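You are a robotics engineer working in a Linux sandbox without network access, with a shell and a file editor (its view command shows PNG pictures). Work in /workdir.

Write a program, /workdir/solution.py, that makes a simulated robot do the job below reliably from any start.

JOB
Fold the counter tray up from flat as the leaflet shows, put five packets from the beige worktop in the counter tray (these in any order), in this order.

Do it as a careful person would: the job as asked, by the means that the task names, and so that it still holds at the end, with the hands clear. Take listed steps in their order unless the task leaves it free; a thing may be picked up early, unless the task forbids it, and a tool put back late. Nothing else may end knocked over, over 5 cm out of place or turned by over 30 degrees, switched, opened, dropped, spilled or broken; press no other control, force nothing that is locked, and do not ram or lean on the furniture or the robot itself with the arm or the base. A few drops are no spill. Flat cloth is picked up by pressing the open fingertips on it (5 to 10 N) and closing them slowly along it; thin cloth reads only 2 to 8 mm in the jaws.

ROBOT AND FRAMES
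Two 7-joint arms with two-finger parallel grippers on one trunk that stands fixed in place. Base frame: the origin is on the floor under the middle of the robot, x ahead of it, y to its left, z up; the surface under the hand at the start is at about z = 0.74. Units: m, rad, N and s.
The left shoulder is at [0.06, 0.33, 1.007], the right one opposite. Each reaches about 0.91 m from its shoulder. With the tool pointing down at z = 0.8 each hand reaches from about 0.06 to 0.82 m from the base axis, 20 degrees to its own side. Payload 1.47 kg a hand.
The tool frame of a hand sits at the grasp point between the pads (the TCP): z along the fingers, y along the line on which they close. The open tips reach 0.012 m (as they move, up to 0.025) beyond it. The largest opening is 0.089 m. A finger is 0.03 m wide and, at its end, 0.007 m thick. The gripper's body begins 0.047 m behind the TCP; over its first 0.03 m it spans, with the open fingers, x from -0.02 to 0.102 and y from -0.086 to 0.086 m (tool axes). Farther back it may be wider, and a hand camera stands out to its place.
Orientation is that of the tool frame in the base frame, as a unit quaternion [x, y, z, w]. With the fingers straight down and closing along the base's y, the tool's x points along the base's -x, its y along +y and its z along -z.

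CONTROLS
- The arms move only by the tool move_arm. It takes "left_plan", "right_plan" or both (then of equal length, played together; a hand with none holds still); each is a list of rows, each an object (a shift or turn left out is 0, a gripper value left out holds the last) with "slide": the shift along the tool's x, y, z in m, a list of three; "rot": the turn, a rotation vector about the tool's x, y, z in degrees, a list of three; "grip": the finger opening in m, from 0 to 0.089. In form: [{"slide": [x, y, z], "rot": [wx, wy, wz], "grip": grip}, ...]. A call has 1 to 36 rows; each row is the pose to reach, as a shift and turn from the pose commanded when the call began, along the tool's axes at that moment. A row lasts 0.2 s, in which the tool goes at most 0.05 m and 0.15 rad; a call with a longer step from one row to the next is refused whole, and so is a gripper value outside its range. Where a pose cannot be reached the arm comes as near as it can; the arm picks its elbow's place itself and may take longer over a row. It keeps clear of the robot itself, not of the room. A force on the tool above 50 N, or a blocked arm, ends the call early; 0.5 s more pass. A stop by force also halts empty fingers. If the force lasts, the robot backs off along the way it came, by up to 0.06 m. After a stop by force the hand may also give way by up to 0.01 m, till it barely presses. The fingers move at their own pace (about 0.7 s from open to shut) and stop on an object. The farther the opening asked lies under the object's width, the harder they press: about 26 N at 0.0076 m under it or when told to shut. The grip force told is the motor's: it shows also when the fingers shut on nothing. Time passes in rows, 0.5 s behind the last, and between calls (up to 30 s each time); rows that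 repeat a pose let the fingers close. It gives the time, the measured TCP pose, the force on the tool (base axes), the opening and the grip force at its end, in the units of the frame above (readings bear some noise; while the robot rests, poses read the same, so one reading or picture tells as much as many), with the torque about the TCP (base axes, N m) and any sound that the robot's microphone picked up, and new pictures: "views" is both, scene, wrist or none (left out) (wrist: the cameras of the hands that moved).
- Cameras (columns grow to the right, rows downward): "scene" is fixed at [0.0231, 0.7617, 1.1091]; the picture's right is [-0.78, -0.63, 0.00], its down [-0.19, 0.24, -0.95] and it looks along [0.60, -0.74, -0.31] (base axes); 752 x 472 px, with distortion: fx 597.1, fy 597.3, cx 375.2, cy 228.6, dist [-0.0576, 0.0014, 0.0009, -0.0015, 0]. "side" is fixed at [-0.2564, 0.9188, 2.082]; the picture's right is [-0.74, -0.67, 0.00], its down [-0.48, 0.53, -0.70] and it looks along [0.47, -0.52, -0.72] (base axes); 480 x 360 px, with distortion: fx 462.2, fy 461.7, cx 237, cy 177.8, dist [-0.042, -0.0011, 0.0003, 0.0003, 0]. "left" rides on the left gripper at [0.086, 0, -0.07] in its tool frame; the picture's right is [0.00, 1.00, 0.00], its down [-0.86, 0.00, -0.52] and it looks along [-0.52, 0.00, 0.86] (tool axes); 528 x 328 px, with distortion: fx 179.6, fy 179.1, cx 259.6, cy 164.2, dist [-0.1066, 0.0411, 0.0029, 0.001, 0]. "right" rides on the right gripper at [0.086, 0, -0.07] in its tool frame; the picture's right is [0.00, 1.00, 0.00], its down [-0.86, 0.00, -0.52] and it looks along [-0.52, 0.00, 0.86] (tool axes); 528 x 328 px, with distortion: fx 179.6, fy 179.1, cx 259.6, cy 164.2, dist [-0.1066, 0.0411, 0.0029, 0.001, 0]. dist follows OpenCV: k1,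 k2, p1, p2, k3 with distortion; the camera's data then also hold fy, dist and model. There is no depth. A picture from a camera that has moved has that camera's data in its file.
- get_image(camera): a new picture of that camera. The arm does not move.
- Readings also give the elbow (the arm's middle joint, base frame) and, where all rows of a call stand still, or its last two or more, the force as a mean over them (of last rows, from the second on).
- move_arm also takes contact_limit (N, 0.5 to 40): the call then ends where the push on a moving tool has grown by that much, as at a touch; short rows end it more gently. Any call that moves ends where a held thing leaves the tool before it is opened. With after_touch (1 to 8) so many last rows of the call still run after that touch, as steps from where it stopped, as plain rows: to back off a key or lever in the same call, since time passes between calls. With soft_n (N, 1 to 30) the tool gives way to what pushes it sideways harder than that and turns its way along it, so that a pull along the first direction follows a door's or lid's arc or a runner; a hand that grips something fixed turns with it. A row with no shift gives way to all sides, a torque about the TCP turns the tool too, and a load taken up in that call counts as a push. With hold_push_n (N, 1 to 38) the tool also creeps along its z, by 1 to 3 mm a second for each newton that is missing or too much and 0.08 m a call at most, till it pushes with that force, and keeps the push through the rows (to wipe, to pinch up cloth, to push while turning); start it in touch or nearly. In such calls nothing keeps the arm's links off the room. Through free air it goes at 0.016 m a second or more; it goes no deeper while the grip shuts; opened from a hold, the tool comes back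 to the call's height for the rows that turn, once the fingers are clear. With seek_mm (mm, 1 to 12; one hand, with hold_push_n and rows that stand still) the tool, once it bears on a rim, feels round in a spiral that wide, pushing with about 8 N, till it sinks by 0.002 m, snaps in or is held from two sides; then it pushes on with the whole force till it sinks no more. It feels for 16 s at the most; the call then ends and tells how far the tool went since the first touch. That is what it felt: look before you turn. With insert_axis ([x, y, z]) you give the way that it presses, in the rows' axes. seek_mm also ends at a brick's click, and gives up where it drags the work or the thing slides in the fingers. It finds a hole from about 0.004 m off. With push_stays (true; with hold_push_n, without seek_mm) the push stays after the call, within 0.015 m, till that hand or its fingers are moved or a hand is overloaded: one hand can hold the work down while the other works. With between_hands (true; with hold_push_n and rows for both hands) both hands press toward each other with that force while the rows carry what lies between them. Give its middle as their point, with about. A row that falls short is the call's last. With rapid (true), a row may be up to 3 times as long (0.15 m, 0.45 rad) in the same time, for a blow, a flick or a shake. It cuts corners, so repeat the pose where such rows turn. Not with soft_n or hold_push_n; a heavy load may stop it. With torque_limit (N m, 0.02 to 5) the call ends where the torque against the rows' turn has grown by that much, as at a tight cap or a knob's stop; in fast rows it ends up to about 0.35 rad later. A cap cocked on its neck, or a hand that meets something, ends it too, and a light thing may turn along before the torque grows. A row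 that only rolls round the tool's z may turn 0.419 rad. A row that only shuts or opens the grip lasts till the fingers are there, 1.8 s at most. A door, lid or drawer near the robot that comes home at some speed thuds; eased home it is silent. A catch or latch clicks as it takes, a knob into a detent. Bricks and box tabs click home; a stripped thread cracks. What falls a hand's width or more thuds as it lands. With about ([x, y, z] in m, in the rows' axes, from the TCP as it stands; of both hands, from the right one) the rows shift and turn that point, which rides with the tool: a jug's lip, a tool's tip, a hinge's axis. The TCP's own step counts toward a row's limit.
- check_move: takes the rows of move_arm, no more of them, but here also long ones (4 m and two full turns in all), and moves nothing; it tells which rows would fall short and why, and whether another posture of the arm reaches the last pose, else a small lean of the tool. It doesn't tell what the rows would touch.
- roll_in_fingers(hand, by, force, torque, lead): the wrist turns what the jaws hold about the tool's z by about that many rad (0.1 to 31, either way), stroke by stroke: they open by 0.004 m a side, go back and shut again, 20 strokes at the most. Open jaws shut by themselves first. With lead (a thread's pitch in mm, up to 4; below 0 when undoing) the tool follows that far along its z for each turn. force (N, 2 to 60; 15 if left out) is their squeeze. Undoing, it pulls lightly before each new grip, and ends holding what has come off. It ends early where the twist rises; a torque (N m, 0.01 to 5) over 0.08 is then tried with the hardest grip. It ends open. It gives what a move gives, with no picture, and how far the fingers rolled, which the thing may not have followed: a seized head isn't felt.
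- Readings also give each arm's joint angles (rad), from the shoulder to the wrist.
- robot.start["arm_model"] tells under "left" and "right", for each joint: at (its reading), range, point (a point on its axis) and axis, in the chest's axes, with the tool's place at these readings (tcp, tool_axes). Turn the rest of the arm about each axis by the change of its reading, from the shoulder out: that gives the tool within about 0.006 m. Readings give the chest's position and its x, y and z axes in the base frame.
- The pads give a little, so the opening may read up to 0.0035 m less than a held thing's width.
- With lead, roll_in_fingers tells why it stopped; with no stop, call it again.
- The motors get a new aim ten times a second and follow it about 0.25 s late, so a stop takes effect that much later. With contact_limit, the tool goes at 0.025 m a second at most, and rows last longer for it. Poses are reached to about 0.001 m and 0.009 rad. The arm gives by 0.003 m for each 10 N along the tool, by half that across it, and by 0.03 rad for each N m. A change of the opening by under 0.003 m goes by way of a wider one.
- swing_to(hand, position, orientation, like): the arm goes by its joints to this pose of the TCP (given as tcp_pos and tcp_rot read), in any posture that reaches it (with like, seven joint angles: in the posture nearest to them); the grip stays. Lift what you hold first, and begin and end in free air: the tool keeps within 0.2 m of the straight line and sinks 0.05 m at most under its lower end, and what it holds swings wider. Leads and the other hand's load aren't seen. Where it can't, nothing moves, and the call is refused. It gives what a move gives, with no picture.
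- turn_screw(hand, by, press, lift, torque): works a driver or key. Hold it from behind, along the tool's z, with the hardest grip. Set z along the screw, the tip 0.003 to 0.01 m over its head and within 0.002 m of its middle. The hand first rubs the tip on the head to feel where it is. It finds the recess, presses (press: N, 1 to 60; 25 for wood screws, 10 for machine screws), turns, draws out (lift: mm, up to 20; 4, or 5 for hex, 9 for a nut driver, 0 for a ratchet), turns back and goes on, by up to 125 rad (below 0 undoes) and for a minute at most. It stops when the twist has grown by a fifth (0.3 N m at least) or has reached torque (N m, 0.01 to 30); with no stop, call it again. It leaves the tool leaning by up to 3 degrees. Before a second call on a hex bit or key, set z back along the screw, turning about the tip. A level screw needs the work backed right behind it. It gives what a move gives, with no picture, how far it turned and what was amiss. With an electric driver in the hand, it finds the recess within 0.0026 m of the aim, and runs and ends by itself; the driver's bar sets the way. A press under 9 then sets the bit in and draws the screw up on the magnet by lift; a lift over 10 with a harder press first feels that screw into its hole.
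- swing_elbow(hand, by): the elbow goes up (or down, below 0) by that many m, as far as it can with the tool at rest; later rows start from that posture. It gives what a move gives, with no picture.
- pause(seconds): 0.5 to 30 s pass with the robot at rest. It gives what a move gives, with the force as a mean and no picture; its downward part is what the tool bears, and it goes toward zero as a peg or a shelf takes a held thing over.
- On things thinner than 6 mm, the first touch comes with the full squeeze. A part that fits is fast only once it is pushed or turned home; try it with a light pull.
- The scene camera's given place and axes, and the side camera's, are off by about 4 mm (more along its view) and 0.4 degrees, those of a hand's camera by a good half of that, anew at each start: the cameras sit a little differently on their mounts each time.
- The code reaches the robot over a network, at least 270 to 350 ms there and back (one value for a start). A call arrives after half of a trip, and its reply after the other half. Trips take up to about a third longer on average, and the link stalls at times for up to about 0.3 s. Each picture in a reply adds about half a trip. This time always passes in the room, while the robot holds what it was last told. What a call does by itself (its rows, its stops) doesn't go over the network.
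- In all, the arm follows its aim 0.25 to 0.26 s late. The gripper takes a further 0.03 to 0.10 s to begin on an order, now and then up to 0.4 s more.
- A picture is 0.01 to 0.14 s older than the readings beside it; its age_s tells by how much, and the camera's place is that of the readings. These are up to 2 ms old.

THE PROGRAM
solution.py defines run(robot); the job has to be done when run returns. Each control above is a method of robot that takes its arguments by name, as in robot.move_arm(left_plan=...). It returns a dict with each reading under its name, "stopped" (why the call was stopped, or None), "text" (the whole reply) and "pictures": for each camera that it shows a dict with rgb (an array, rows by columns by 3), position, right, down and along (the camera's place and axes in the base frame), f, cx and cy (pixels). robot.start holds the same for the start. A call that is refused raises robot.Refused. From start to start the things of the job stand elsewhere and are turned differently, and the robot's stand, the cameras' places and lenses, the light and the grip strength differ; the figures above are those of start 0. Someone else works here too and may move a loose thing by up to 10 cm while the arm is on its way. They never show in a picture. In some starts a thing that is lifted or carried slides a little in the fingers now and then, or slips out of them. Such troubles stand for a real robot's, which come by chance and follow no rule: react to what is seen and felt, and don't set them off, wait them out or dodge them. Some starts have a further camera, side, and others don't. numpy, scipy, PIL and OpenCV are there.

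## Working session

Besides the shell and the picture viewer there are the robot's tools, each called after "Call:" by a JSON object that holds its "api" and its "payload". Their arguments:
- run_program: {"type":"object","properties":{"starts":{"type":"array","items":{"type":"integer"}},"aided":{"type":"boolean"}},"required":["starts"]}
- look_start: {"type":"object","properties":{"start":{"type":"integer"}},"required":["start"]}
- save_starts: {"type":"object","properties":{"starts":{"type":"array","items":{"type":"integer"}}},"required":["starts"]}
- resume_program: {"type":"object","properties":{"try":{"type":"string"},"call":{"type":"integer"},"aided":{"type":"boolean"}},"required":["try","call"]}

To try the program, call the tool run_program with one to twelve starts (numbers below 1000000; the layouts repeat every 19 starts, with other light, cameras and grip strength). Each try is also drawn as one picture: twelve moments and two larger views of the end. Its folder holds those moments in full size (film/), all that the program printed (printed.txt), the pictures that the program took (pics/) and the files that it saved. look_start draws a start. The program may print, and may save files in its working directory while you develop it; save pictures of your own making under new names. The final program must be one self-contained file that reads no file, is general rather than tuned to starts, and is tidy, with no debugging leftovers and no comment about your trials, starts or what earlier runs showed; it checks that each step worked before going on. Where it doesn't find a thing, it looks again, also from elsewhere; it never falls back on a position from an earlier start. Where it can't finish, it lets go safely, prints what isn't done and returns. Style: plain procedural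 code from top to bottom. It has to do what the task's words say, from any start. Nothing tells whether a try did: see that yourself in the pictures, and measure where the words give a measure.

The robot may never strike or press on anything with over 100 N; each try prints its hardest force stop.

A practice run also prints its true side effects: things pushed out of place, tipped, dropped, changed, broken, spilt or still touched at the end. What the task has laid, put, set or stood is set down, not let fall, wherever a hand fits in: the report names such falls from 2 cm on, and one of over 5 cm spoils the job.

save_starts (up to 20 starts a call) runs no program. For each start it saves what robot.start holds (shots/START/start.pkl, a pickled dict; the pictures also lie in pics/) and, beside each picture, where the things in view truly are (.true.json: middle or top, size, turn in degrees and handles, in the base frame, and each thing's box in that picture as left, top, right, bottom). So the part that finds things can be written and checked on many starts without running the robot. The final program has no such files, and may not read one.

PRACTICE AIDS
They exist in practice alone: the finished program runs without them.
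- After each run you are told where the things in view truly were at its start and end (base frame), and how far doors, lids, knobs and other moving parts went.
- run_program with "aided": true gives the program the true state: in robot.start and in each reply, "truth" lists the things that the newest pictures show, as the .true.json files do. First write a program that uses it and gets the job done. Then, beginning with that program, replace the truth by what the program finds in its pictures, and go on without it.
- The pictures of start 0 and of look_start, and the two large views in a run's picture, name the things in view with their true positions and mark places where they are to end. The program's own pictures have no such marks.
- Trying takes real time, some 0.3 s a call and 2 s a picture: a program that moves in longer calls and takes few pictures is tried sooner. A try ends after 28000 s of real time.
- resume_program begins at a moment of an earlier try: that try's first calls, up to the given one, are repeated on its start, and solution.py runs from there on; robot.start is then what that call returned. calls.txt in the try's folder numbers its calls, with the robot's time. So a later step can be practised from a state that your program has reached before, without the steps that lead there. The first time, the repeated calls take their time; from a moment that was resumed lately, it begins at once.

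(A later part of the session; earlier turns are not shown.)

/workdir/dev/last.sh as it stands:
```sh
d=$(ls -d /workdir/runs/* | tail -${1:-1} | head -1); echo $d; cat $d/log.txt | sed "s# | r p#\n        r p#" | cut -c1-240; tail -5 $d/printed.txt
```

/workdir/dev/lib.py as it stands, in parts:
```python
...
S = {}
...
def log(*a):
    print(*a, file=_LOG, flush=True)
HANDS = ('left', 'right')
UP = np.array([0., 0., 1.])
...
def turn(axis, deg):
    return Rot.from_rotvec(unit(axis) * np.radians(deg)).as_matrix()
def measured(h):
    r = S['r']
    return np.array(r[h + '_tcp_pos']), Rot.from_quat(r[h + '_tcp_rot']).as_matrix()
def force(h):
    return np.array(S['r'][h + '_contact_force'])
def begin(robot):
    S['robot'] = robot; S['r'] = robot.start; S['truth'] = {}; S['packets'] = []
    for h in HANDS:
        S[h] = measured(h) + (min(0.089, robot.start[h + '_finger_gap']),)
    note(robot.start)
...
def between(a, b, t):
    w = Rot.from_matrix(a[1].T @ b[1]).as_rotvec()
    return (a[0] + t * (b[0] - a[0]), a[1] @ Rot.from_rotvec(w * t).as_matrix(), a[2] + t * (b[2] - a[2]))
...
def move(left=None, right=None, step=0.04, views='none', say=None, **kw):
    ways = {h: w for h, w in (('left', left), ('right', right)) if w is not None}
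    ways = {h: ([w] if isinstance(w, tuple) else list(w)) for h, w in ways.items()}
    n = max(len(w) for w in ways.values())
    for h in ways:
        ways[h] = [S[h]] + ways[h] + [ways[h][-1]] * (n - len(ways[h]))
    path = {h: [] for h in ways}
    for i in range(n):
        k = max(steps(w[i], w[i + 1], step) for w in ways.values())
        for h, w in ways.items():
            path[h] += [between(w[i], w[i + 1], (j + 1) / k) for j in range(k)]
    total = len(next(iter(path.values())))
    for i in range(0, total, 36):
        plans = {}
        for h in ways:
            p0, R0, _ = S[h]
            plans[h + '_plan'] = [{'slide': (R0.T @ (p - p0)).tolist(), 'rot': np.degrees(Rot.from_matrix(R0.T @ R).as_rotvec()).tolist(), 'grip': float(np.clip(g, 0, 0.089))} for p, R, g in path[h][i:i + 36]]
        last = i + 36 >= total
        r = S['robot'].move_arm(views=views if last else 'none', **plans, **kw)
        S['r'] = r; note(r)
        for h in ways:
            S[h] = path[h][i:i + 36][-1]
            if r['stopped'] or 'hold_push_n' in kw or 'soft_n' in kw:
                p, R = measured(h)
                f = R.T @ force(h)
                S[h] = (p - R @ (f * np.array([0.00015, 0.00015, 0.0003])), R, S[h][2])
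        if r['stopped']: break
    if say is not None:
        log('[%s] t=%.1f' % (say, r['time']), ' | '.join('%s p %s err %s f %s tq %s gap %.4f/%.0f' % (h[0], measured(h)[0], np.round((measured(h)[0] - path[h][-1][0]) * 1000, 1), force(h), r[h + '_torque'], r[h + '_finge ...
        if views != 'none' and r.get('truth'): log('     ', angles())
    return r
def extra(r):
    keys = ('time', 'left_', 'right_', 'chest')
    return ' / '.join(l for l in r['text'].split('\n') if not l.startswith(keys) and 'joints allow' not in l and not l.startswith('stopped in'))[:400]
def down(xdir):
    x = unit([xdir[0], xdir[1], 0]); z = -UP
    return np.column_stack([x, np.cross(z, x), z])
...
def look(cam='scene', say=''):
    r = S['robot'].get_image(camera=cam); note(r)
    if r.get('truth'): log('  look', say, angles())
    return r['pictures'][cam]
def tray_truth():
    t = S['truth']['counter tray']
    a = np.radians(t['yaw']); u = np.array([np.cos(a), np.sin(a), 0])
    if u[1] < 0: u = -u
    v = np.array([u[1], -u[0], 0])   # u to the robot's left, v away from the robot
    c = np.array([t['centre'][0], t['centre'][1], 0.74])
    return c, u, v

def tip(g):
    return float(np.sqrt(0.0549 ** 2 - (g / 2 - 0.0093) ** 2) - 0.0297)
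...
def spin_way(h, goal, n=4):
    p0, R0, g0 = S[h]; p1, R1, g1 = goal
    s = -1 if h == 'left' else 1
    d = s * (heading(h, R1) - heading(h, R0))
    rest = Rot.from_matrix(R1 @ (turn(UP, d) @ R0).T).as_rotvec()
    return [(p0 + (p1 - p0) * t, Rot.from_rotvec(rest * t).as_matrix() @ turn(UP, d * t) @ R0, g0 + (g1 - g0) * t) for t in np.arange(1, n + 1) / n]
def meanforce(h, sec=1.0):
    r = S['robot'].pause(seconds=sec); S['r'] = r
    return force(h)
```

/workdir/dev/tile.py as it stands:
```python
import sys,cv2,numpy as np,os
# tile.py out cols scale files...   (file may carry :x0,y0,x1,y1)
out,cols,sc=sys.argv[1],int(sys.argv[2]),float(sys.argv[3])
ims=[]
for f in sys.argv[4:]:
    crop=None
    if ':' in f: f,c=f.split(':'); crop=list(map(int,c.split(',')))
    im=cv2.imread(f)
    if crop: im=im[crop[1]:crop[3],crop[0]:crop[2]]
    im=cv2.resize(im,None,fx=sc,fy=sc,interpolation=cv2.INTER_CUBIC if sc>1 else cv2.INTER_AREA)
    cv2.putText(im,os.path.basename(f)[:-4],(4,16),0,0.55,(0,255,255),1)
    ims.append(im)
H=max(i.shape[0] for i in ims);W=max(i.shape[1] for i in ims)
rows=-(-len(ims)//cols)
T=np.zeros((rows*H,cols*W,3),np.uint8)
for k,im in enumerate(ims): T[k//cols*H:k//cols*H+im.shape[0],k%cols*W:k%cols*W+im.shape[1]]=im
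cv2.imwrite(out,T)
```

```bash
cd /workdir; dev/last.sh | grep -v -A1 -E '^\[(over|near|away)' | cut -c1-200
```

```text
/workdir/runs/009_start13
  look  fw=7.5 tray [0.599, 0.009, 0.741] -90.0 tilt 0
[over] t=33.4 l p [0.5056 0.1183 0.8159] err [ 2.1 -0.7  0.1] f [ 0.3 -0.7 -0.7] tq [-0.04, -0.02, -0.04] gap 0.0882/0
        r p [ 0.5059 -0.1016  0.8162] err [ 2.4 -0.6  0.4] f [ 0.1 -0.6 -0.4] tq [-0.02, 0.02, -0.03] gap 0.0880/0  
[near] t=34.6 l p [0.5056 0.1192 0.761 ] err [2.1 0.2 1.2] f [ 0.3 -0.2 -0.1] tq [0.04, 0.01, 0.03] gap 0.0883/0
        r p [ 0.5047 -0.101   0.7584] err [ 1.2  0.  -1.4] f [ 0.6  0.6 -0.3] tq [0.0, 0.0, 0.0] gap 0.0880/0  
[press] t=36.2 l p [0.5073 0.1189 0.754 ] err [ 3.8 -0.1  2.2] f [-1.4  0.2  2.9] tq [0.01, -0.14, 0.0] gap 0.0887/2
        r p [ 0.5071 -0.1014  0.7541] err [ 3.6 -0.4  2.3] f [ 0.5 -0.3  4.5] tq [-0.01, -0.22, -0.04] gap 0.0883/3  
[pinch] t=37.9 l p [0.514  0.1187 0.7594] err [ 4.  -0.3  7. ] f [-3.   2.4 11.5] tq [0.0, -0.43, 0.05] gap 0.0725/8
        r p [ 0.5141 -0.1014  0.7596] err [ 4.1 -0.4  7.2] f [-3.2 -2.8 14.9] tq [-0.05, -0.45, 0.0] gap 0.0735/10  
      fw=8.6 tray [0.606, 0.009, 0.741] -90.0 tilt 0
[[2.5478, 0.0779], [5.0946, 0.0776], [7.6417, 0.0773], [10.1902, 0.0769], [12.7416, 0.0764], [15.297, 0.0759]] [np.float64(0.07004230008349885), np.float64(0.07004230008349885), np.float64(0.070042300
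[lift] t=40.0 l p [0.5216 0.1182 0.7689] err [ 4.5 -0.8  5.1] f [-2.4  2.5  9.4] tq [0.02, -0.37, -0.04] gap 0.0723/7
        r p [ 0.5216 -0.1014  0.769 ] err [ 4.5 -0.4  5.2] f [-1.8 -0.7  9.8] tq [0.0, -0.51, 0.04] gap 0.0722/7  
      fw=29.9 tray [0.607, 0.009, 0.741] -90.0 tilt 0
[stay] t=42.0 l p [0.5216 0.1182 0.7689] err [ 4.5 -0.8  5.1] f [-1.4  1.9  8.9] tq [0.03, -0.4, -0.07] gap 0.0723/6
        r p [ 0.5216 -0.1014  0.769 ] err [ 4.5 -0.4  5.2] f [-0.9  0.   8.5] tq [-0.01, -0.51, 0.06] gap 0.0722/7  
      fw=29.8 tray [0.607, 0.009, 0.741] -90.0 tilt 0
[open] t=43.8 l p [0.5106 0.1186 0.7677] err [ 2.2 -0.4  0.9] f [-0.8  0.6  1.4] tq [0.06, -0.1, 0.01] gap 0.0883/0
        r p [ 0.5122 -0.1022  0.7676] err [ 3.8 -1.2  0.8] f [ 1.4 -0.8  2.4] tq [0.0, -0.09, -0.02] gap 0.0884/1  
      fw=11.4 tray [0.607, 0.009, 0.741] -90.0 tilt 0
[away] t=45.5 l p [0.5105 0.1172 0.8481] err [ 2.1 -1.8 -0.7] f [-0.4  0.7  0.3] tq [0.02, -0.01, -0.03] gap 0.0883/0
        r p [ 0.5121 -0.103   0.8479] err [ 3.7 -2.  -0.9] f [-0.2  0.   0.2] tq [0.0, -0.02, -0.04] gap 0.0881/0  
  look  fw=11.4 tray [0.607, 0.009, 0.741] -90.0 tilt 0
[over] t=47.3 l p [0.5142 0.1188 0.8143] err [ 2.7 -0.2 -1.5] f [0.6 0.5 0.2] tq [0.0, 0.02, 0.0] gap 0.0883/0
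        r p [ 0.5137 -0.1017  0.8153] err [ 2.2 -0.7 -0.5] f [-1.   0.2  0.3] tq [-0.03, -0.03, 0.0] gap 0.0881/0  
[near] t=48.5 l p [0.5138 0.1172 0.7583] err [ 2.3 -1.8 -1.5] f [-0.3 -0.4 -0.1] tq [-0.01, 0.0, -0.03] gap 0.0883/0
        r p [ 0.5135 -0.1009  0.7599] err [2.  0.1 0.1] f [-0.9  0.   0.4] tq [0.02, 0.01, -0.01] gap 0.0881/0  
[press] t=50.2 l p [0.5148 0.1178 0.7541] err [ 3.3 -1.2  2.3] f [-0.2  0.6  3.3] tq [0.0, -0.18, 0.02] gap 0.0891/2
        r p [ 0.5149 -0.1009  0.7541] err [3.4 0.1 2.3] f [0.1 0.  3.5] tq [0.01, -0.2, 0.01] gap 0.0891/1  
[pinch] t=52.3 l p [0.522  0.1175 0.7597] err [ 3.7 -1.5  7.1] f [-3.2  0.9 12. ] tq [0.01, -0.44, -0.01] gap 0.0725/10
        r p [ 0.522  -0.1012  0.76  ] err [ 3.7 -0.2  7.4] f [-2.9 -1.2 13.3] tq [-0.1, -0.4, 0.0] gap 0.0723/10  
      fw=12.8 tray [0.614, 0.009, 0.741] -90.0 tilt 0
[[3.789, 0.077], [7.5743, 0.0765], [11.36, 0.0757], [15.1502, 0.0748], [18.9493, 0.0738], [22.762, 0.0726]] [np.float64(0.06944450784226211), np.float64(0.06944450784226211), np.float64(0.069444507842
[lift] t=55.0 l p [0.5335 0.1172 0.7715] err [ 2.8 -1.8  2.9] f [-1.1 -1.6  6.4] tq [0.01, -0.17, 0.06] gap 0.0666/4
        r p [ 0.5333 -0.101   0.7705] err [2.6 0.  1.9] f [-1.8  1.5  4.7] tq [0.03, -0.23, -0.03] gap 0.0671/4  
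      fw=39.9 tray [0.617, 0.009, 0.741] -90.0 tilt 0
[stay] t=57.0 l p [0.5333 0.1173 0.7712] err [ 2.6 -1.7  2.6] f [-2.7 -0.9  5.6] tq [-0.06, -0.2, 0.04] gap 0.0666/4
        r p [ 0.5331 -0.101   0.7703] err [2.4 0.  1.7] f [-0.9  1.8  4.7] tq [-0.02, -0.18, -0.06] gap 0.0671/4  
      fw=39.5 tray [0.617, 0.009, 0.741] -90.0 tilt 0
[open] t=58.7 l p [0.5216 0.1194 0.7719] err [ 1.7  0.4 -0.7] f [ 0.2 -0.7  1.1] tq [0.01, -0.04, -0.02] gap 0.0880/0
        r p [ 0.5223 -0.1017  0.7719] err [ 2.4 -0.7 -0.7] f [-0.5  0.9  1.6] tq [0.04, -0.05, -0.02] gap 0.0887/0  
      fw=17.8 tray [0.62, 0.009, 0.741] -90.0 tilt 0
[away] t=60.4 l p [0.5221 0.1172 0.8552] err [ 2.2 -1.8  0.6] f [ 1.1 -0.8 -0.3] tq [0.01, 0.0, 0.02] gap 0.0876/0
        r p [ 0.5223 -0.101   0.8541] err [ 2.4  0.  -0.5] f [0.2 0.3 0. ] tq [0.0, -0.04, 0.06] gap 0.0887/0  
  look  fw=17.8 tray [0.62, 0.009, 0.741] -90.0 tilt 0
[over] t=62.5 l p [0.5263 0.1184 0.8156] err [ 1.8 -0.6 -0.2] f [ 0.1 -0.5 -0.5] tq [-0.03, 0.0, 0.0] gap 0.0876/0
        r p [ 0.5271 -0.1016  0.8156] err [ 2.6 -0.6 -0.2] f [-0.2 -0.6  1. ] tq [0.0, 0.0, 0.01] gap 0.0887/0  
[near] t=63.8 l p [0.5277 0.1188 0.7601] err [ 3.2 -0.2  0.3] f [ 0.3 -0.2  0.3] tq [-0.02, 0.02, 0.02] gap 0.0876/0
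        r p [ 0.5271 -0.1016  0.7584] err [ 2.6 -0.6 -1.4] f [ 0.1 -0.3 -0.1] tq [0.01, -0.04, 0.01] gap 0.0887/0  
[press] t=65.4 l p [0.5283 0.1179 0.7543] err [ 3.8 -1.1  2.5] f [0.5 1.1 3. ] tq [0.04, -0.19, 0.01] gap 0.0884/1
        r p [ 0.5279 -0.1007  0.754 ] err [3.4 0.3 2.2] f [-0.1 -1.1  4.3] tq [0.0, -0.13, -0.01] gap 0.0894/2  
[pinch] t=67.5 l p [0.5363 0.1172 0.7607] err [ 4.3 -1.8  7.7] f [-1.4 -0.1 12.1] tq [-0.01, -0.35, -0.04] gap 0.0701/7
        r p [ 0.5372 -0.102   0.7601] err [ 5.2 -1.   7.1] f [-2.5 -2.2 12.8] tq [-0.01, -0.4, 0.08] gap 0.0712/10  
      fw=19.5 tray [0.628, 0.008, 0.741] -90.0 tilt 0
[[4.709, 0.0751], [9.4054, 0.0741], [14.0965, 0.0728], [18.7904, 0.0713], [23.4952, 0.0695], [28.2201, 0.0675]] [np.float64(0.06793892251170441), np.float64(0.06793892251170441), np.float64(0.06793892
[lift] t=70.1 l p [0.5514 0.1173 0.7736] err [ 1.8 -1.7  2.3] f [-0.3  0.3  1.8] tq [0.01, -0.02, -0.01] gap 0.0587/0
        r p [ 0.5531 -0.101   0.7749] err [3.5 0.  3.6] f [ 1.7 -0.1  2. ] tq [-0.02, -0.19, -0.01] gap 0.0601/0 stopped in row 6 (right hand): the held thing left the tool 
      fw=20.5 tray [0.638, 0.008, 0.741] -90.0 tilt 0
[stay] t=72.1 l p [0.5517 0.1172 0.7735] err [ 0.4 -0.1  0.4] f [-0.9  0.5  1.9] tq [0.0, -0.06, -0.04] gap 0.0596/0
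        r p [ 0.553 -0.101  0.775] err [ 0.3 -0.   0.7] f [-0.4 -0.4  1.7] tq [0.02, -0.07, 0.0] gap 0.0597/0  
      fw=20.5 tray [0.639, 0.008, 0.741] -90.0 tilt 0
[open] t=73.9 l p [0.5355 0.1193 0.7772] err [-0.3  0.3  0.8] f [ 0.7 -0.1  2.2] tq [0.0, -0.07, 0.01] gap 0.0875/0
        r p [ 0.5356 -0.1004  0.7771] err [-0.2  0.6  0.7] f [-0.2 -1.2  1. ] tq [-0.04, -0.01, 0.01] gap 0.0879/0  
      fw=20.5 tray [0.641, 0.009, 0.741] -90.0 tilt 0
[away] t=75.5 l p [0.5363 0.1192 0.8585] err [0.5 0.2 0.1] f [-0.5  1.  -0.4] tq [-0.02, 0.01, 0.01] gap 0.0875/0
        r p [ 0.5362 -0.1012  0.8584] err [ 0.4 -0.2 -0. ] f [-0.1  0.5 -0.2] tq [0.03, 0.04, -0.03] gap 0.0879/0  
  look  fw=20.5 tray [0.641, 0.009, 0.741] -90.0 tilt 0
```

```bash
cd /workdir; cat > dev/kin.py <<'E'
import pickle, numpy as np
from scipy.spatial.transform import Rotation as Rot
M = pickle.load(open('/workdir/shots/13/start.pkl', 'rb'))['arm_model']
CH = np.array([0, 0, 1.007])
def fk(h, q):
    m = M[h]; R = np.eye(3); t = np.zeros(3); pts = []; axs = []
    for i in range(7):
        p = R @ np.array(m['point'][i]) + t; a = R @ np.array(m['axis'][i]); a /= np.linalg.norm(a)
        pts.append(p + CH); axs.append(a)
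        Q = Rot.from_rotvec(a * (q[i] - m['at'][i])).as_matrix()
        R = Q @ R; t = Q @ (t - p) + p
    return R @ np.array(m['tcp']) + t + CH, R @ np.array(m['tool_axes']).T, np.array(pts), np.array(axs)
def ik(h, q, p, R, it=60):
    q = np.array(q, float); rg = np.array(M[h]['range'])
    for _ in range(it):
        pp, RR, pts, axs = fk(h, q)
        e = np.r_[p - pp, Rot.from_matrix(R @ RR.T).as_rotvec() * 0.3]
        if np.linalg.norm(e) < 1e-4: break
        J = np.vstack([np.cross(axs, pp - pts).T, axs.T * 0.3])
        dq = J.T @ np.linalg.solve(J @ J.T + 1e-4 * np.eye(6), e)
        q = np.clip(q + dq * min(1, 0.3 / np.abs(dq).max()), rg[:, 0], rg[:, 1])
    return q, np.linalg.norm(e)
if __name__ == '__main__':
    np.set_printoptions(precision=4, suppress=True)
    for h, q in (('left', [0.358, 0.517, -0.206, 1.756, 0.133, 0.881, -3.06]), ('right', [0.913, 0.367, -0.215, 2.285, 0.161, 0.504, -2.553])):
        p, R, pts, axs = fk(h, q); print(p, R, pts, sep='\n')
E
python3 dev/kin.py; cat runs/009_start13/calls.txt | tail -3; ls runs/009_start13
```

```text
[0.628  0.2266 0.8312]
[[-0.9999  0.0118  0.0007]
 [ 0.0118  0.9999 -0.0014]
 [-0.0007 -0.0013 -1.    ]]
[[0.06   0.33   1.007 ]
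 [0.06   0.33   1.007 ]
 [0.1957 0.2793 1.2617]
 [0.2413 0.2737 1.2363]
 [0.5522 0.234  1.0779]
 [0.5522 0.234  1.0779]
 [0.6279 0.2268 0.981 ]]
[ 0.4145 -0.039   0.7519]
[[-0.9998  0.0181 -0.0015]
 [ 0.0181  0.9998 -0.0002]
 [ 0.0015 -0.0003 -1.    ]]
[[ 0.06   -0.33    1.007 ]
 [ 0.06   -0.33    1.007 ]
 [ 0.1243 -0.2468  1.2805]
 [ 0.1625 -0.2158  1.2621]
 [ 0.3509 -0.0799  0.9988]
 [ 0.3509 -0.0799  0.9988]
 [ 0.4147 -0.0389  0.9017]]
39 73.9 s move_arm
40 75.5 s move_arm
41 75.8 s get_image
calls.txt
film
film.png
log.txt
pics
printed.txt
solution.py
```

```bash
cd /workdir; grep -n "60.4" runs/009_start13/calls.txt; python3 - <<'E'
s=open('dev/lib.py').read()
old=s[s.index("        for h in ways:\n            S[h] = path[h][i:i + 36][-1]"):s.index("        if r['stopped']: break")]
new='''        for h in ways:
            rows = [S[h]] + path[h][i:i + 36]
            S[h] = rows[-1]
            why = r['stopped'] or ''
            if why and why[-60:] not in S.setdefault('whys', set()):
                S['whys'].add(why[-60:]); log('   WHY', why)
            if "on the row's line" in why:
                k = int(why.split('row ')[1].split()[0])
                a, b = rows[k - 1], rows[k]
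                d = b[0] - a[0]
                t = (measured(h)[0] - a[0]) @ d / max(d @ d, 1e-12)
                S[h] = (a[0] + d * t,) + between(a, b, np.clip(t, 0, 1))[1:2] + (b[2],)
            elif why or 'hold_push_n' in kw or 'soft_n' in kw:
                S[h] = measured(h) + (S[h][2],)
'''
s=s.replace(old,new)
s+='''
def at_tip(p, R, g):
    return (p - R[:, 2] * tip(g), R, g)
sg = {'left': 1, 'right': -1}
def both(f, **kw):
    return move(left=f('left'), right=f('right'), **kw)
'''
s=s.replace("return ' / '.join(l for l in r['text'].split('\\n') if not l.startswith(keys) and","return ' / '.join(l for l in r['text'].split('\\n') if not l.startswith(keys) and")
open('dev/lib.py','w').write(s)
E
cat > dev/e4.py <<'E'
L = 0.0535
def run(robot):
    begin(robot)
    look()
    c, u, v = tray_truth()
    P = lambda a, b, z: c + u * a + v * b + UP * z
    RL = turn(v, -15) @ down(u)
    out = -v
    ax = np.cross(out, UP)
    def pusher(th, r=0.04):
        t = np.radians(th)
        phi = np.interp(th, [50, 100], [-40, 0])
        R = turn(ax, phi) @ down(-u)
        corner = P(-0.05, -0.0765, 0.0015) + out * (r * np.cos(t) + 0.0015 * np.sin(t)) + UP * (r * np.sin(t) - 0.0015 * np.cos(t))
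        yo = R[:, 1] * np.sign(R[:, 1] @ out)
        return at_tip(corner + yo * 0.007, R, 0.0)
    up = lambda p, z: (p[0] + UP * z, p[1], p[2])
    start = pusher(10, 0.065)
    move(left=at_tip(P(0.09, 0.035, 0.08), RL, 0.0), right=up(start, 0.08), say='over')
    move(left=at_tip(P(0.09, 0.035, 0.008), RL, 0.0), right=up(start, 0.002), say='near')
    move(left=[at_tip(P(0.09, 0.035, -0.006), RL, 0.0)] * 3, step=0.004, say='press', views='scene')
    prev = 20
    for goal in (45, 60, 90, 120, 150, 165):
        move(right=[pusher(t) for t in np.arange(prev, goal + 1, 5)], step=0.006, say='to %d' % goal, views='scene')
        log('   F', meanforce('right', 2), force('left'))
        prev = max(20, int(0.5 * goal / 5) * 5 - 5)
        move(right=[pusher(t) for t in np.arange(goal, prev - 1, -5)], step=0.01, say='back', views='scene')
    robot.pause(seconds=30); look(say='30 s later')
E
cat dev/lib.py dev/e4.py > solution.py
```

```text
31:31 60.4 s move_arm
```

Call:
{"api": "resume_program", "payload": {"try": "009_start13", "call": 31, "aided": true}}

```text
start 13: the program ran to its end; ended at 160 s after 24 calls; force stops 0; side effects: counter tray is still touched; picture: runs/010_start13/film.png
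truly, at the start (base frame, m): counter tray middle [0.585, 0.008, 0.741], turned -91.0 degrees; packet middle [0.463, 0.286, 0.76], turned -81.0 degrees; counter tray inside top [0.589, 0.008, 0.743], turned -91.0 degrees; packet middle [0.654, -0.437, 0.76], turned -61.0 degrees; packet middle [0.458, -0.302, 0.76], turned -79.0 degrees; packet middle [0.541, 0.342, 0.76], turned -91.0 degrees; packet middle [0.735, 0.294, 0.76], turned -80.0 degrees; counter tray right front ear middle [0.48, -0.174, 0.741], turned to 0.0 degrees (shut 90.0, open 0.0); counter tray left front ear middle [0.487, 0.194, 0.741], turned to 0.0 degrees (shut 90.0, open 0.0); counter tray right outer wall middle [0.581, -0.172, 0.741], turned to 0.0 degrees (shut 90.0, open 0.0); counter tray right wall top middle [0.581, -0.202, 0.741], turned to 0.0 degrees (shut 90.0, open 0.0); counter tray right inner wall middle [0.58, -0.231, 0.741], turned to 0.0 degrees (shut 90.0, open 0.0); counter tray front wall middle [0.482, 0.01, 0.741], turned to 0.0 degrees (shut 90.0, open 0.0); counter tray left outer wall middle [0.589, 0.188, 0.741], turned to 0.0 degrees (shut 90.0, open 0.0); counter tray left wall top middle [0.589, 0.218, 0.741], turned to 0.0 degrees (shut 90.0, open 0.0); counter tray left inner wall middle [0.59, 0.247, 0.741], turned to 0.0 degrees (shut 90.0, open 0.0)
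truly, at the end (base frame, m): counter tray middle [0.632, 0.008, 0.741], turned -87.0 degrees; packet middle [0.463, 0.286, 0.76], turned -81.0 degrees; counter tray inside top [0.636, 0.008, 0.743], turned -87.0 degrees; packet middle [0.654, -0.437, 0.76], turned -61.0 degrees; packet middle [0.458, -0.302, 0.76], turned -79.0 degrees; packet middle [0.735, 0.294, 0.76], turned -80.0 degrees; counter tray front wall middle [0.531, 0.002, 0.75], turned to 18.6 degrees (shut 90.0, open 0.0); counter tray left outer wall middle [0.622, 0.187, 0.742], turned to 0.1 degrees (shut 90.0, open 0.0); counter tray left back ear middle [0.724, 0.197, 0.742], turned to 0.1 degrees (shut 90.0, open 0.0); counter tray left wall top middle [0.621, 0.217, 0.742], turned to -0.0 degrees (shut 90.0, open 0.0); counter tray back wall middle [0.735, 0.013, 0.742], turned to 1.1 degrees (shut 90.0, open 0.0); counter tray left inner wall middle [0.619, 0.246, 0.742], turned to -0.0 degrees (shut 90.0, open 0.0); counter tray right front ear middle [0.542, -0.182, 0.75], turned to 0.1 degrees (shut 90.0, open 0.0); counter tray left front ear middle [0.522, 0.186, 0.75], turned to 0.1 degrees (shut 90.0, open 0.0); counter tray right outer wall middle [0.642, -0.172, 0.742], turned to 0.0 degrees (shut 90.0, open 0.0); counter tray right wall top middle [0.644, -0.202, 0.742], turned to -0.0 degrees (shut 90.0, open 0.0)
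truly, parts that move: counter tray right front ear turns from 90 (shut) to 0 (open) degrees: 0 at the start, 0 to 0.1 on the way, 0.1 at the end; counter tray left front ear turns from 90 (shut) to 0 (open) degrees: 0 at the start, 0 to 0.1 on the way, 0.1 at the end; counter tray right outer wall turns from 90 (shut) to 0 (open) degrees: 0 at the start, 0 to 0.2 on the way, 0 at the end; counter tray right wall top turns from 90 (shut) to 0 (open) degrees: 0 at the start, 0 to 0 on the way, -0 at the end; counter tray right inner wall turns from 90 (shut) to 0 (open) degrees: 0 at the start, 0 to 0 on the way, -0 at the end; counter tray front wall turns from 90 (shut) to 0 (open) degrees: 0 at the start, 0 to 39.9 on the way, 18.6 at the end; counter tray left outer wall turns from 90 (shut) to 0 (open) degrees: 0 at the start, 0 to 0.1 on the way, 0.1 at the end; counter tray left wall top turns from 90 (shut) to 0 (open) degrees: 0 at the start, 0 to 0 on the way, -0 at the end
```

```bash
cd /workdir; dev/last.sh | cut -c1-220
```

```text
/workdir/runs/010_start13
  look  fw=17.8 tray [0.62, 0.009, 0.741] -90.0 tilt 0
[over] t=63.7 l p [0.6552 0.1072 0.8418] err [ 0.2  1.9 -1.8] f [ 0.1 -0.6 -0.4] tq [0.03, 0.01, -0.01] gap 0.0000/23
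        r p [ 0.4584 -0.0421  0.8453] err [ 0.2 -1.1 -0.2] f [-1.   0.2  0.4] tq [0.04, 0.07, 0.0] gap 0.0001/20  
[near] t=64.9 l p [0.6537 0.1059 0.7707] err [-1.3  0.6 -0.9] f [-0.4 -0.1 -0.6] tq [0.01, -0.01, 0.0] gap 0.0000/22
        r p [ 0.4571 -0.042   0.7685] err [-1.1 -1.   1. ] f [-0.2 -0.1  0.2] tq [0.01, 0.02, 0.01] gap 0.0001/20  
[press] t=66.9 l p [0.657  0.1058 0.7699] err [ 2.   0.5 12.3] f [-5.5  2.  20.1] tq [0.18, 0.16, 0.06] gap 0.0000/22  
      fw=17.8 tray [0.622, 0.008, 0.741] -90.0 tilt 0
[to 45] t=69.9 r p [ 0.4926 -0.0452  0.7809] err [-0.5 -4.2 -2. ] f [-3.  -2.9 -2.5] tq [-0.12, 0.09, -0.01] gap 0.0001/20  
      bw=0.3 fw=33.4 tray [0.629, 0.006, 0.742] -88.0 tilt 0
   F [-2.6 -3.1 -3.4] [ 0.2  0.  17.5]
[back] t=74.9 r p [ 0.4843 -0.0425  0.7685] err [-0.  -1.5  0.5] f [-0.5 -0.4  0.7] tq [0.01, -0.03, 0.0] gap 0.0001/20  
      bw=0.3 fw=18.9 tray [0.629, 0.007, 0.741] -88.0 tilt 0
[to 60] t=77.6 r p [ 0.5027 -0.046   0.7901] err [-0.6 -5.  -2.3] f [-4.2 -3.3 -2.8] tq [-0.08, 0.12, 0.0] gap 0.0001/21  
      bw=1.1 fw=36.7 tray [0.635, 0.007, 0.743] -86.0 tilt 1
   F [-2.8 -2.8 -3.2] [ 2.9 -0.4 15.8]
[back] t=83.0 r p [ 0.4869 -0.0425  0.771 ] err [ 1.3 -1.5 -0.2] f [-0.8  0.5  0.4] tq [0.01, 0.0, -0.03] gap 0.0001/20  
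      bw=1.2 fw=18.6 tray [0.633, 0.008, 0.741] -87.0 tilt 0
[to 90] t=86.8 r p [ 0.5322 -0.0432  0.805 ] err [ 0.5 -2.2  0.3] f [ 0.1  0.6 -0.5] tq [0.01, -0.03, -0.02] gap 0.0001/20  
      bw=1.2 fw=18.6 tray [0.633, 0.008, 0.741] -87.0 tilt 0
   F [ 0.3 -0.4  0.1] [ 2.2  0.7 16.6]
[back] t=92.8 r p [ 0.4909 -0.0429  0.7799] err [ 0.1 -1.9 -0.4] f [-0.6 -0.5  0.2] tq [0.02, -0.04, 0.0] gap 0.0001/20  
      bw=1.2 fw=18.6 tray [0.633, 0.008, 0.741] -87.0 tilt 0
[to 120] t=97.1 r p [ 0.5545 -0.0418  0.8009] err [-0.7 -0.8 -0.4] f [0.1 0.2 0.2] tq [-0.01, -0.02, 0.0] gap 0.0001/20  
      bw=1.2 fw=18.6 tray [0.632, 0.008, 0.741] -87.0 tilt 0
   F [-0.3  0.1 -0.2] [ 1.9  0.7 15.8]
[back] t=103.9 r p [ 0.4991 -0.042   0.7882] err [-0.2 -1.  -0.8] f [ 0.6 -0.3  0.8] tq [0.0, -0.03, -0.01] gap 0.0001/20  
      bw=1.1 fw=18.6 tray [0.632, 0.008, 0.741] -87.0 tilt 0
[to 150] t=108.8 r p [ 0.5704 -0.0425  0.7873] err [ 0.  -1.5  0.1] f [-0.6  0.6 -0.5] tq [-0.01, 0.01, 0.0] gap 0.0001/21  
      bw=1.1 fw=18.6 tray [0.632, 0.008, 0.741] -87.0 tilt 0
   F [ 0.7 -0.3  0.1] [ 1.6  1.6 16.5]
[back] t=116.0 r p [ 0.5112 -0.0429  0.7981] err [-0.9 -1.9  0.1] f [-0.2  0.5 -1.1] tq [-0.01, -0.02, -0.02] gap 0.0001/21  
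      bw=1.1 fw=18.6 tray [0.632, 0.008, 0.741] -87.0 tilt 0
[to 165] t=121.0 r p [ 0.575  -0.0415  0.7784] err [ 0.3 -0.5  0.7] f [0.1 0.1 0.3] tq [-0.01, 0.02, 0.0] gap 0.0001/20  
      bw=1.1 fw=18.6 tray [0.632, 0.008, 0.741] -87.0 tilt 0
   F [ 0.6 -0.1 -1. ] [ 0.7  0.9 17. ]
[back] t=128.6 r p [ 0.5171 -0.0416  0.7996] err [ 0.3 -0.6 -0.7] f [-0.4 -0.6  0.1] tq [-0.01, -0.02, -0.03] gap 0.0001/20  
      bw=1.1 fw=18.6 tray [0.632, 0.008, 0.741] -87.0 tilt 0
  look 30 s later bw=1.1 fw=18.6 tray [0.632, 0.008, 0.741] -87.0 tilt 0
```

```bash
cd /workdir; cat > dev/e5.py <<'E'
def run(robot):
    begin(robot)
    c, u, v = tray_truth()
    P = lambda a, b, z: c + u * a + v * b + UP * z
    h = 'right'; out = v
    R0 = down(-u)
    ax = np.cross(out, UP)
    def pose(piv, phi, g, gc=None):
        R = turn(ax, phi) @ R0
        yo = R[:, 1] * np.sign(R[:, 1] @ out)
        return (piv + yo * g / 2 - R[:, 2] * tip(g), R, g if gc is None else gc)
    move(left=(np.array([0.4, 0.4, 1.0]), S['left'][1], 0.089), right=spin_way(h, (P(-0.15, -0.03, 0.2), R0, 0.06), 6), say='spin')
    for phi in (10, 25, 40):
        piv = P(0, -0.03, 0.003 + 0.007 * np.sin(np.radians(phi)))
        move(right=pose(piv + UP * 0.03, phi, 0.06))
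        move(right=pose(piv + UP * 0.003, phi, 0.06), say='phi %d near' % phi, views='wrist')
        for dz in (0.003, 0.008, 0.014, 0.022):
            move(right=[pose(piv - UP * dz, phi, 0.06)] * 4, step=0.003, say='dz %.3f' % dz, views='wrist')
            log('    tilt', np.degrees(np.arccos(-measured(h)[1][2, 2])))
    move(right=pose(piv + UP * 0.05, phi, 0.06))
E
cat dev/lib.py dev/e5.py > solution.py
```

```text
(no output)
```

Call:
{"api": "run_program", "payload": {"starts": [13], "aided": true}}

```text
start 13: the program ran to its end; ended at 44 s after 20 calls; force stops 0; side effects: none; picture: runs/011_start13/film.png
truly, at the start (base frame, m): counter tray middle [0.585, 0.008, 0.741], turned -91.0 degrees; packet middle [0.463, 0.286, 0.76], turned -81.0 degrees; counter tray inside top [0.589, 0.008, 0.743], turned -91.0 degrees; packet middle [0.654, -0.437, 0.76], turned -61.0 degrees; packet middle [0.458, -0.302, 0.76], turned -79.0 degrees; packet middle [0.541, 0.342, 0.76], turned -91.0 degrees; packet middle [0.735, 0.294, 0.76], turned -80.0 degrees; counter tray right front ear middle [0.48, -0.174, 0.741], turned to 0.0 degrees (shut 90.0, open 0.0); counter tray left front ear middle [0.487, 0.194, 0.741], turned to 0.0 degrees (shut 90.0, open 0.0); counter tray right outer wall middle [0.581, -0.172, 0.741], turned to 0.0 degrees (shut 90.0, open 0.0); counter tray right wall top middle [0.581, -0.202, 0.741], turned to 0.0 degrees (shut 90.0, open 0.0); counter tray right inner wall middle [0.58, -0.231, 0.741], turned to 0.0 degrees (shut 90.0, open 0.0); counter tray front wall middle [0.482, 0.01, 0.741], turned to 0.0 degrees (shut 90.0, open 0.0); counter tray left outer wall middle [0.589, 0.188, 0.741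], turned to 0.0 degrees (shut 90.0, open 0.0); counter tray left wall top middle [0.589, 0.218, 0.741], turned to 0.0 degrees (shut 90.0, open 0.0); counter tray left inner wall middle [0.59, 0.247, 0.741], turned to 0.0 degrees (shut 90.0, open 0.0)
truly, at the end (base frame, m): counter tray middle [0.617, 0.009, 0.741], turned -91.0 degrees; packet middle [0.463, 0.286, 0.76], turned -81.0 degrees; counter tray inside top [0.621, 0.009, 0.743], turned -91.0 degrees; packet middle [0.654, -0.437, 0.76], turned -61.0 degrees; packet middle [0.458, -0.302, 0.76], turned -79.0 degrees; packet middle [0.541, 0.342, 0.76], turned -91.0 degrees; packet middle [0.735, 0.294, 0.76], turned -80.0 degrees; counter tray front wall middle [0.514, 0.011, 0.742], turned to 0.0 degrees (shut 90.0, open 0.0); counter tray back wall middle [0.721, 0.007, 0.742], turned to 0.0 degrees (shut 90.0, open 0.0); counter tray right outer wall middle [0.614, -0.171, 0.742], turned to 0.0 degrees (shut 90.0, open 0.0); counter tray left outer wall middle [0.621, 0.189, 0.742], turned to 0.0 degrees (shut 90.0, open 0.0); counter tray right front ear middle [0.512, -0.173, 0.742], turned to 0.0 degrees (shut 90.0, open 0.0); counter tray left front ear middle [0.519, 0.195, 0.742], turned to 0.0 degrees (shut 90.0, open 0.0); counter tray right wall top middle [0.613, -0.201, 0.742], turned to -0.0 degrees (shut 90.0, open 0.0); counter tray left wall top middle [0.622, 0.219, 0.742], turned to -0.0 degrees (shut 90.0, open 0.0); counter tray right back ear middle [0.715, -0.178, 0.742], turned to 0.0 degrees (shut 90.0, open 0.0)
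truly, parts that move: counter tray right front ear turns from 90 (shut) to 0 (open) degrees: 0 at the start, 0 to 0 on the way, 0 at the end; counter tray left front ear turns from 90 (shut) to 0 (open) degrees: 0 at the start, 0 to 0 on the way, 0 at the end; counter tray right outer wall turns from 90 (shut) to 0 (open) degrees: 0 at the start, 0 to 0 on the way, 0 at the end; counter tray right wall top turns from 90 (shut) to 0 (open) degrees: 0 at the start, 0 to 0 on the way, -0 at the end; counter tray right inner wall turns from 90 (shut) to 0 (open) degrees: 0 at the start, 0 to 0 on the way, 0 at the end; counter tray front wall turns from 90 (shut) to 0 (open) degrees: 0 at the start, 0 to 0 on the way, 0 at the end; counter tray left outer wall turns from 90 (shut) to 0 (open) degrees: 0 at the start, 0 to 0 on the way, 0 at the end; counter tray left wall top turns from 90 (shut) to 0 (open) degrees: 0 at the start, 0 to 0 on the way, -0 at the end
```

```bash
cd /workdir; dev/last.sh | tr -d '\n' | sed 's/\[\(dz\|phi\)/\n&/g; s/  */ /g' | cut -c1-220; d=$(ls -d runs/* | tail -1); f=($(ls $d/pics/*right.png)); a=""; for i in 1 3 5 6 8 10 11 13 15; do a="$a ${f[$i]}:140,130,390,300"; done; python3 dev/tile.py tmp/a.png 3 1.8 $a
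```

```text
/workdir/runs/011_start13[spin] t=7.9 l p [0.3992 0.3996 1.0003] err [-0.8 -0.4 0.3] f [0.1 0.5 0.3] tq [0.01, 0.01, -0.03] gap 0.0886/0 r p [ 0.5512 -0.1409 0.9401] err [-1.2 0.6 0.1] f [ 0.3 0.6 -0.6] tq [-0.05, -0.03,
[phi 10 near] t=12.4 r p [0.5816 0.0072 0.7714] err [ 0.7 -0.9 -1.9] f [ 0.2 0.1 -0.7] tq [0.03, -0.02, 0.0] gap 0.0599/0 tray [0.585, 0.008, 0.741] -91.0 tilt 0
[dz 0.003] t=14.6 r p [0.5818 0.0079 0.7691] err [ 0.9 -0.2 1.8] f [-0.1 -0.6 2.9] tq [0.0, 0.14, -0.01] gap 0.0604/0 tray [0.585, 0.008, 0.741] -91.0 tilt 0 tilt 9.816674308632832
[dz 0.008] t=16.5 r p [0.581 0.0089 0.7665] err [0.1 0.8 4.2] f [-1.7 0.3 6.1] tq [-0.01, 0.2, -0.05] gap 0.0611/3 tray [0.587, 0.009, 0.742] -91.0 tilt 0 tilt 9.568765513937741
[dz 0.014] t=18.7 r p [0.5808 0.0083 0.7586] err [-0.1 0.2 2.3] f [-2.6 0.4 6.3] tq [-0.02, 0.03, 0.03] gap 0.0621/3 tray [0.593, 0.009, 0.741] -91.0 tilt 0 tilt 9.897066298021443
[dz 0.022] t=20.9 r p [0.5836 0.0086 0.7575] err [2.7 0.5 9.2] f [-1.2 -0.8 14.1] tq [-0.09, -0.21, 0.0] gap 0.0631/5 tray [0.594, 0.009, 0.741] -91.0 tilt 0 tilt 11.114793320102573 WHY stopped in row 2 (right hand): the
[phi 25 near] t=23.3 r p [0.5744 0.0056 0.7791] err [ 1.1 -2.6 -1.7] f [ 0.7 -1.2 0.5] tq [0.1, 0.02, 0.02] gap 0.0598/0 tray [0.594, 0.008, 0.741] -91.0 tilt 0
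[dz 0.003] t=25.5 r p [0.5739 0.0075 0.7754] err [ 0.6 -0.7 0.6] f [-1.7 -1. 2.9] tq [-0.01, 0.15, 0.02] gap 0.0604/1 tray [0.595, 0.008, 0.741] -91.0 tilt 0 tilt 24.59092365427547
[dz 0.008] t=27.5 r p [0.574 0.0075 0.7696] err [ 0.7 -0.7 -0.2] f [-2.6 0.3 3.6] tq [0.04, 0.08, 0.01] gap 0.0608/1 tray [0.601, 0.008, 0.741] -91.0 tilt 0 tilt 24.5735282786758
[dz 0.014] t=29.6 r p [0.5736 0.0078 0.764 ] err [ 0.3 -0.4 0.2] f [-2.2 0.7 4.8] tq [-0.02, 0.16, -0.03] gap 0.0616/1 tray [0.604, 0.009, 0.741] -91.0 tilt 0 tilt 24.5735282786758
[dz 0.022] t=31.8 r p [0.5721 0.0079 0.755 ] err [-1.2 -0.3 -0.8] f [-1.8 0.8 2.7] tq [0.0, 0.06, 0.0] gap 0.0622/1 tray [0.607, 0.009, 0.741] -91.0 tilt 0 tilt 24.574854651167744
[phi 40 near] t=34.3 r p [0.5647 0.0072 0.7831] err [ 0.3 -1.2 -2.9] f [-0.3 0.3 -0.1] tq [0.0, -0.02, -0.02] gap 0.0600/0 tray [0.608, 0.009, 0.741] -91.0 tilt 0
[dz 0.003] t=36.5 r p [0.5646 0.0075 0.7799] err [ 0.2 -0.9 -0.1] f [-1.3 -0.9 3.3] tq [0.02, 0.12, 0.0] gap 0.0600/0 tray [0.61, 0.009, 0.741] -91.0 tilt 0 tilt 39.510449710503885
[dz 0.008] t=38.5 r p [0.5643 0.0068 0.7742] err [-0.1 -1.6 -0.8] f [-1.4 0.6 3.8] tq [0.02, 0.08, 0.04] gap 0.0607/0 tray [0.614, 0.009, 0.741] -91.0 tilt 0 tilt 39.510449710503885
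[dz 0.014] t=40.6 r p [0.5645 0.0073 0.7681] err [ 0.1 -1.1 -0.9] f [-1.6 -0.9 4.9] tq [0.0, 0.08, 0.03] gap 0.0615/1 tray [0.617, 0.009, 0.741] -91.0 tilt 0 tilt 39.510449710503885
[dz 0.022] t=42.8 r p [0.5648 0.0074 0.7657] err [ 0.4 -1. 4.7] f [-3.8 -0.7 13.6] tq [0.01, 0.63, 0.06] gap 0.0615/0 tray [0.618, 0.009, 0.742] -91.0 tilt 0 tilt 38.89229763189206
```

View /workdir/tmp/a.png

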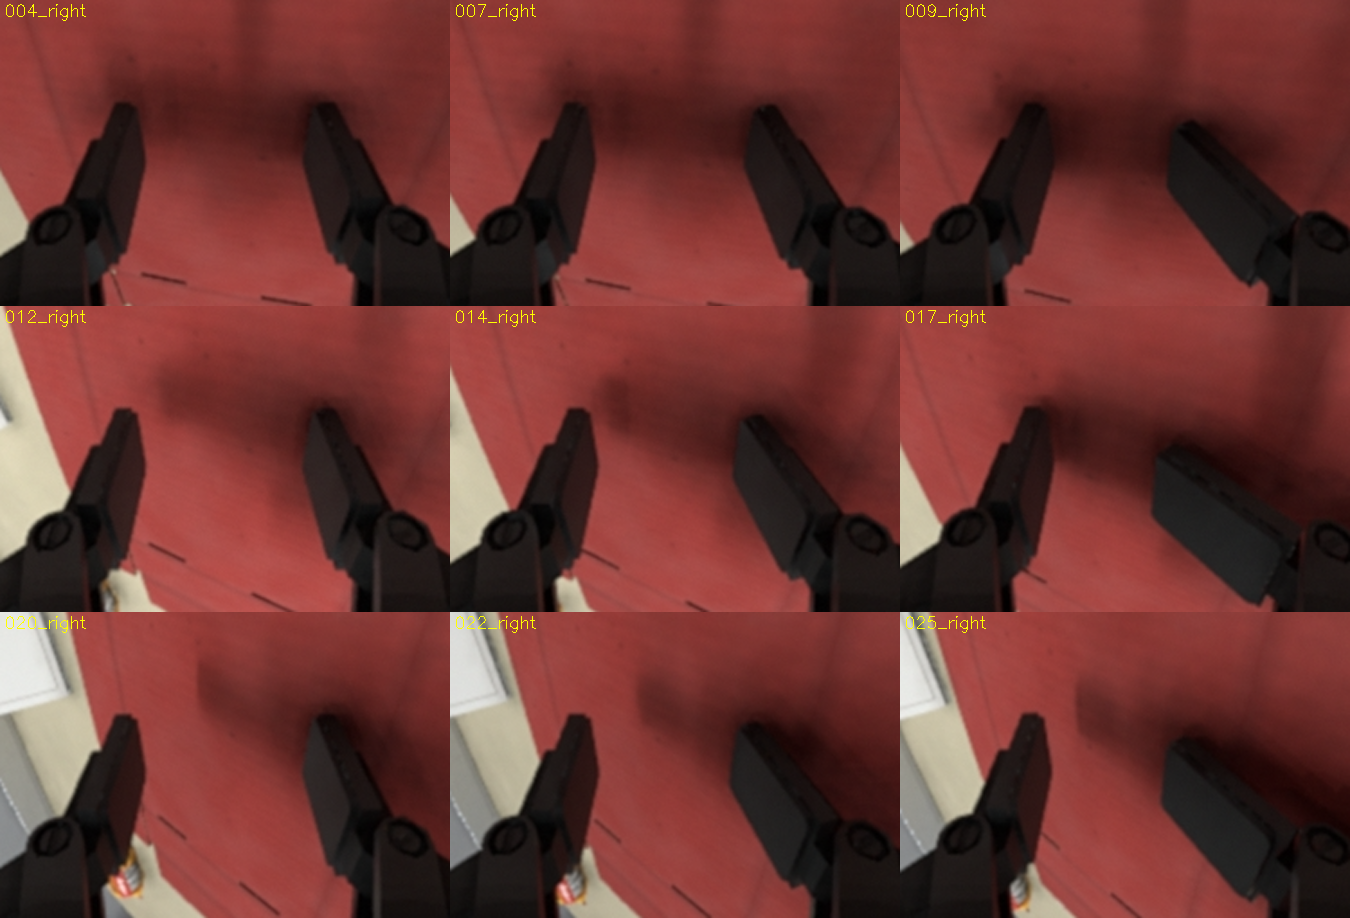

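```bash
cd /workdir; cat > dev/e6.py <<'E'
L = 0.0535
def up(p, z):
    return (p[0] + UP * z, p[1], p[2])
def prelift(side, name):
    look()
    c, u, v = tray_truth()
    th0 = S['truth']['counter tray %s wall' % name]['now'] if 'counter tray %s wall' % name in S['truth'] else 0
    out = v * side
    R0 = {'left': down(u), 'right': down(-u)}
    ax = np.cross(out, UP)
    d = 0.028
    piv = {h: c + u * 0.11 * sg[h] + out * (0.0765 - d) + UP * 0.003 for h in HANDS}
    def pose(h, dz, phi, g, gc=None):
        R = turn(ax, phi) @ R0[h]
        yo = R[:, 1] * np.sign(R[:, 1] @ out)
        return (piv[h] + UP * dz + yo * g / 2 - R[:, 2] * tip(g), R, g if gc is None else gc)
    both(lambda h: pose(h, 0.05, -1.6, 0.088))
    both(lambda h: pose(h, 0.004, -1.6, 0.088))
    both(lambda h: [pose(h, -0.005, -1.6, 0.088)] * 2, step=0.004, say='press')
    both(lambda h: [pose(h, -0.009, -1.6, 0.079, 0.073)] * 4, say='pinch')
    both(lambda h: [pose(h, -0.009, phi, 0.078, 0.073) for phi in (3, 8, 13, 17)], say='lift', views='scene')
    both(lambda h: [pose(h, -0.003, 10, 0.08, 0.088), pose(h, 0.0, 5, 0.088), pose(h, 0.01, 5, 0.088), pose(h, 0.05, 0, 0.088)], say='away', views='scene')
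def run(robot):
    begin(robot)
    c, u, v = tray_truth()
    both(lambda h: spin_way(h, (c + u * 0.22 * sg[h] - v * 0.05 + UP * 0.2, down(u * sg[h]), 0.088), 6), say='spin')
    for side, name in ((-1, 'front'), (1, 'back')):
        prelift(side, name)
        prelift(side, name)
    both(lambda h: (c + u * 0.22 * sg[h] - v * 0.05 + UP * 0.2, down(u * sg[h]), 0.0), say='apart', views='both')
E
cat dev/lib.py dev/e6.py > solution.py
```

```text
(no output)
```

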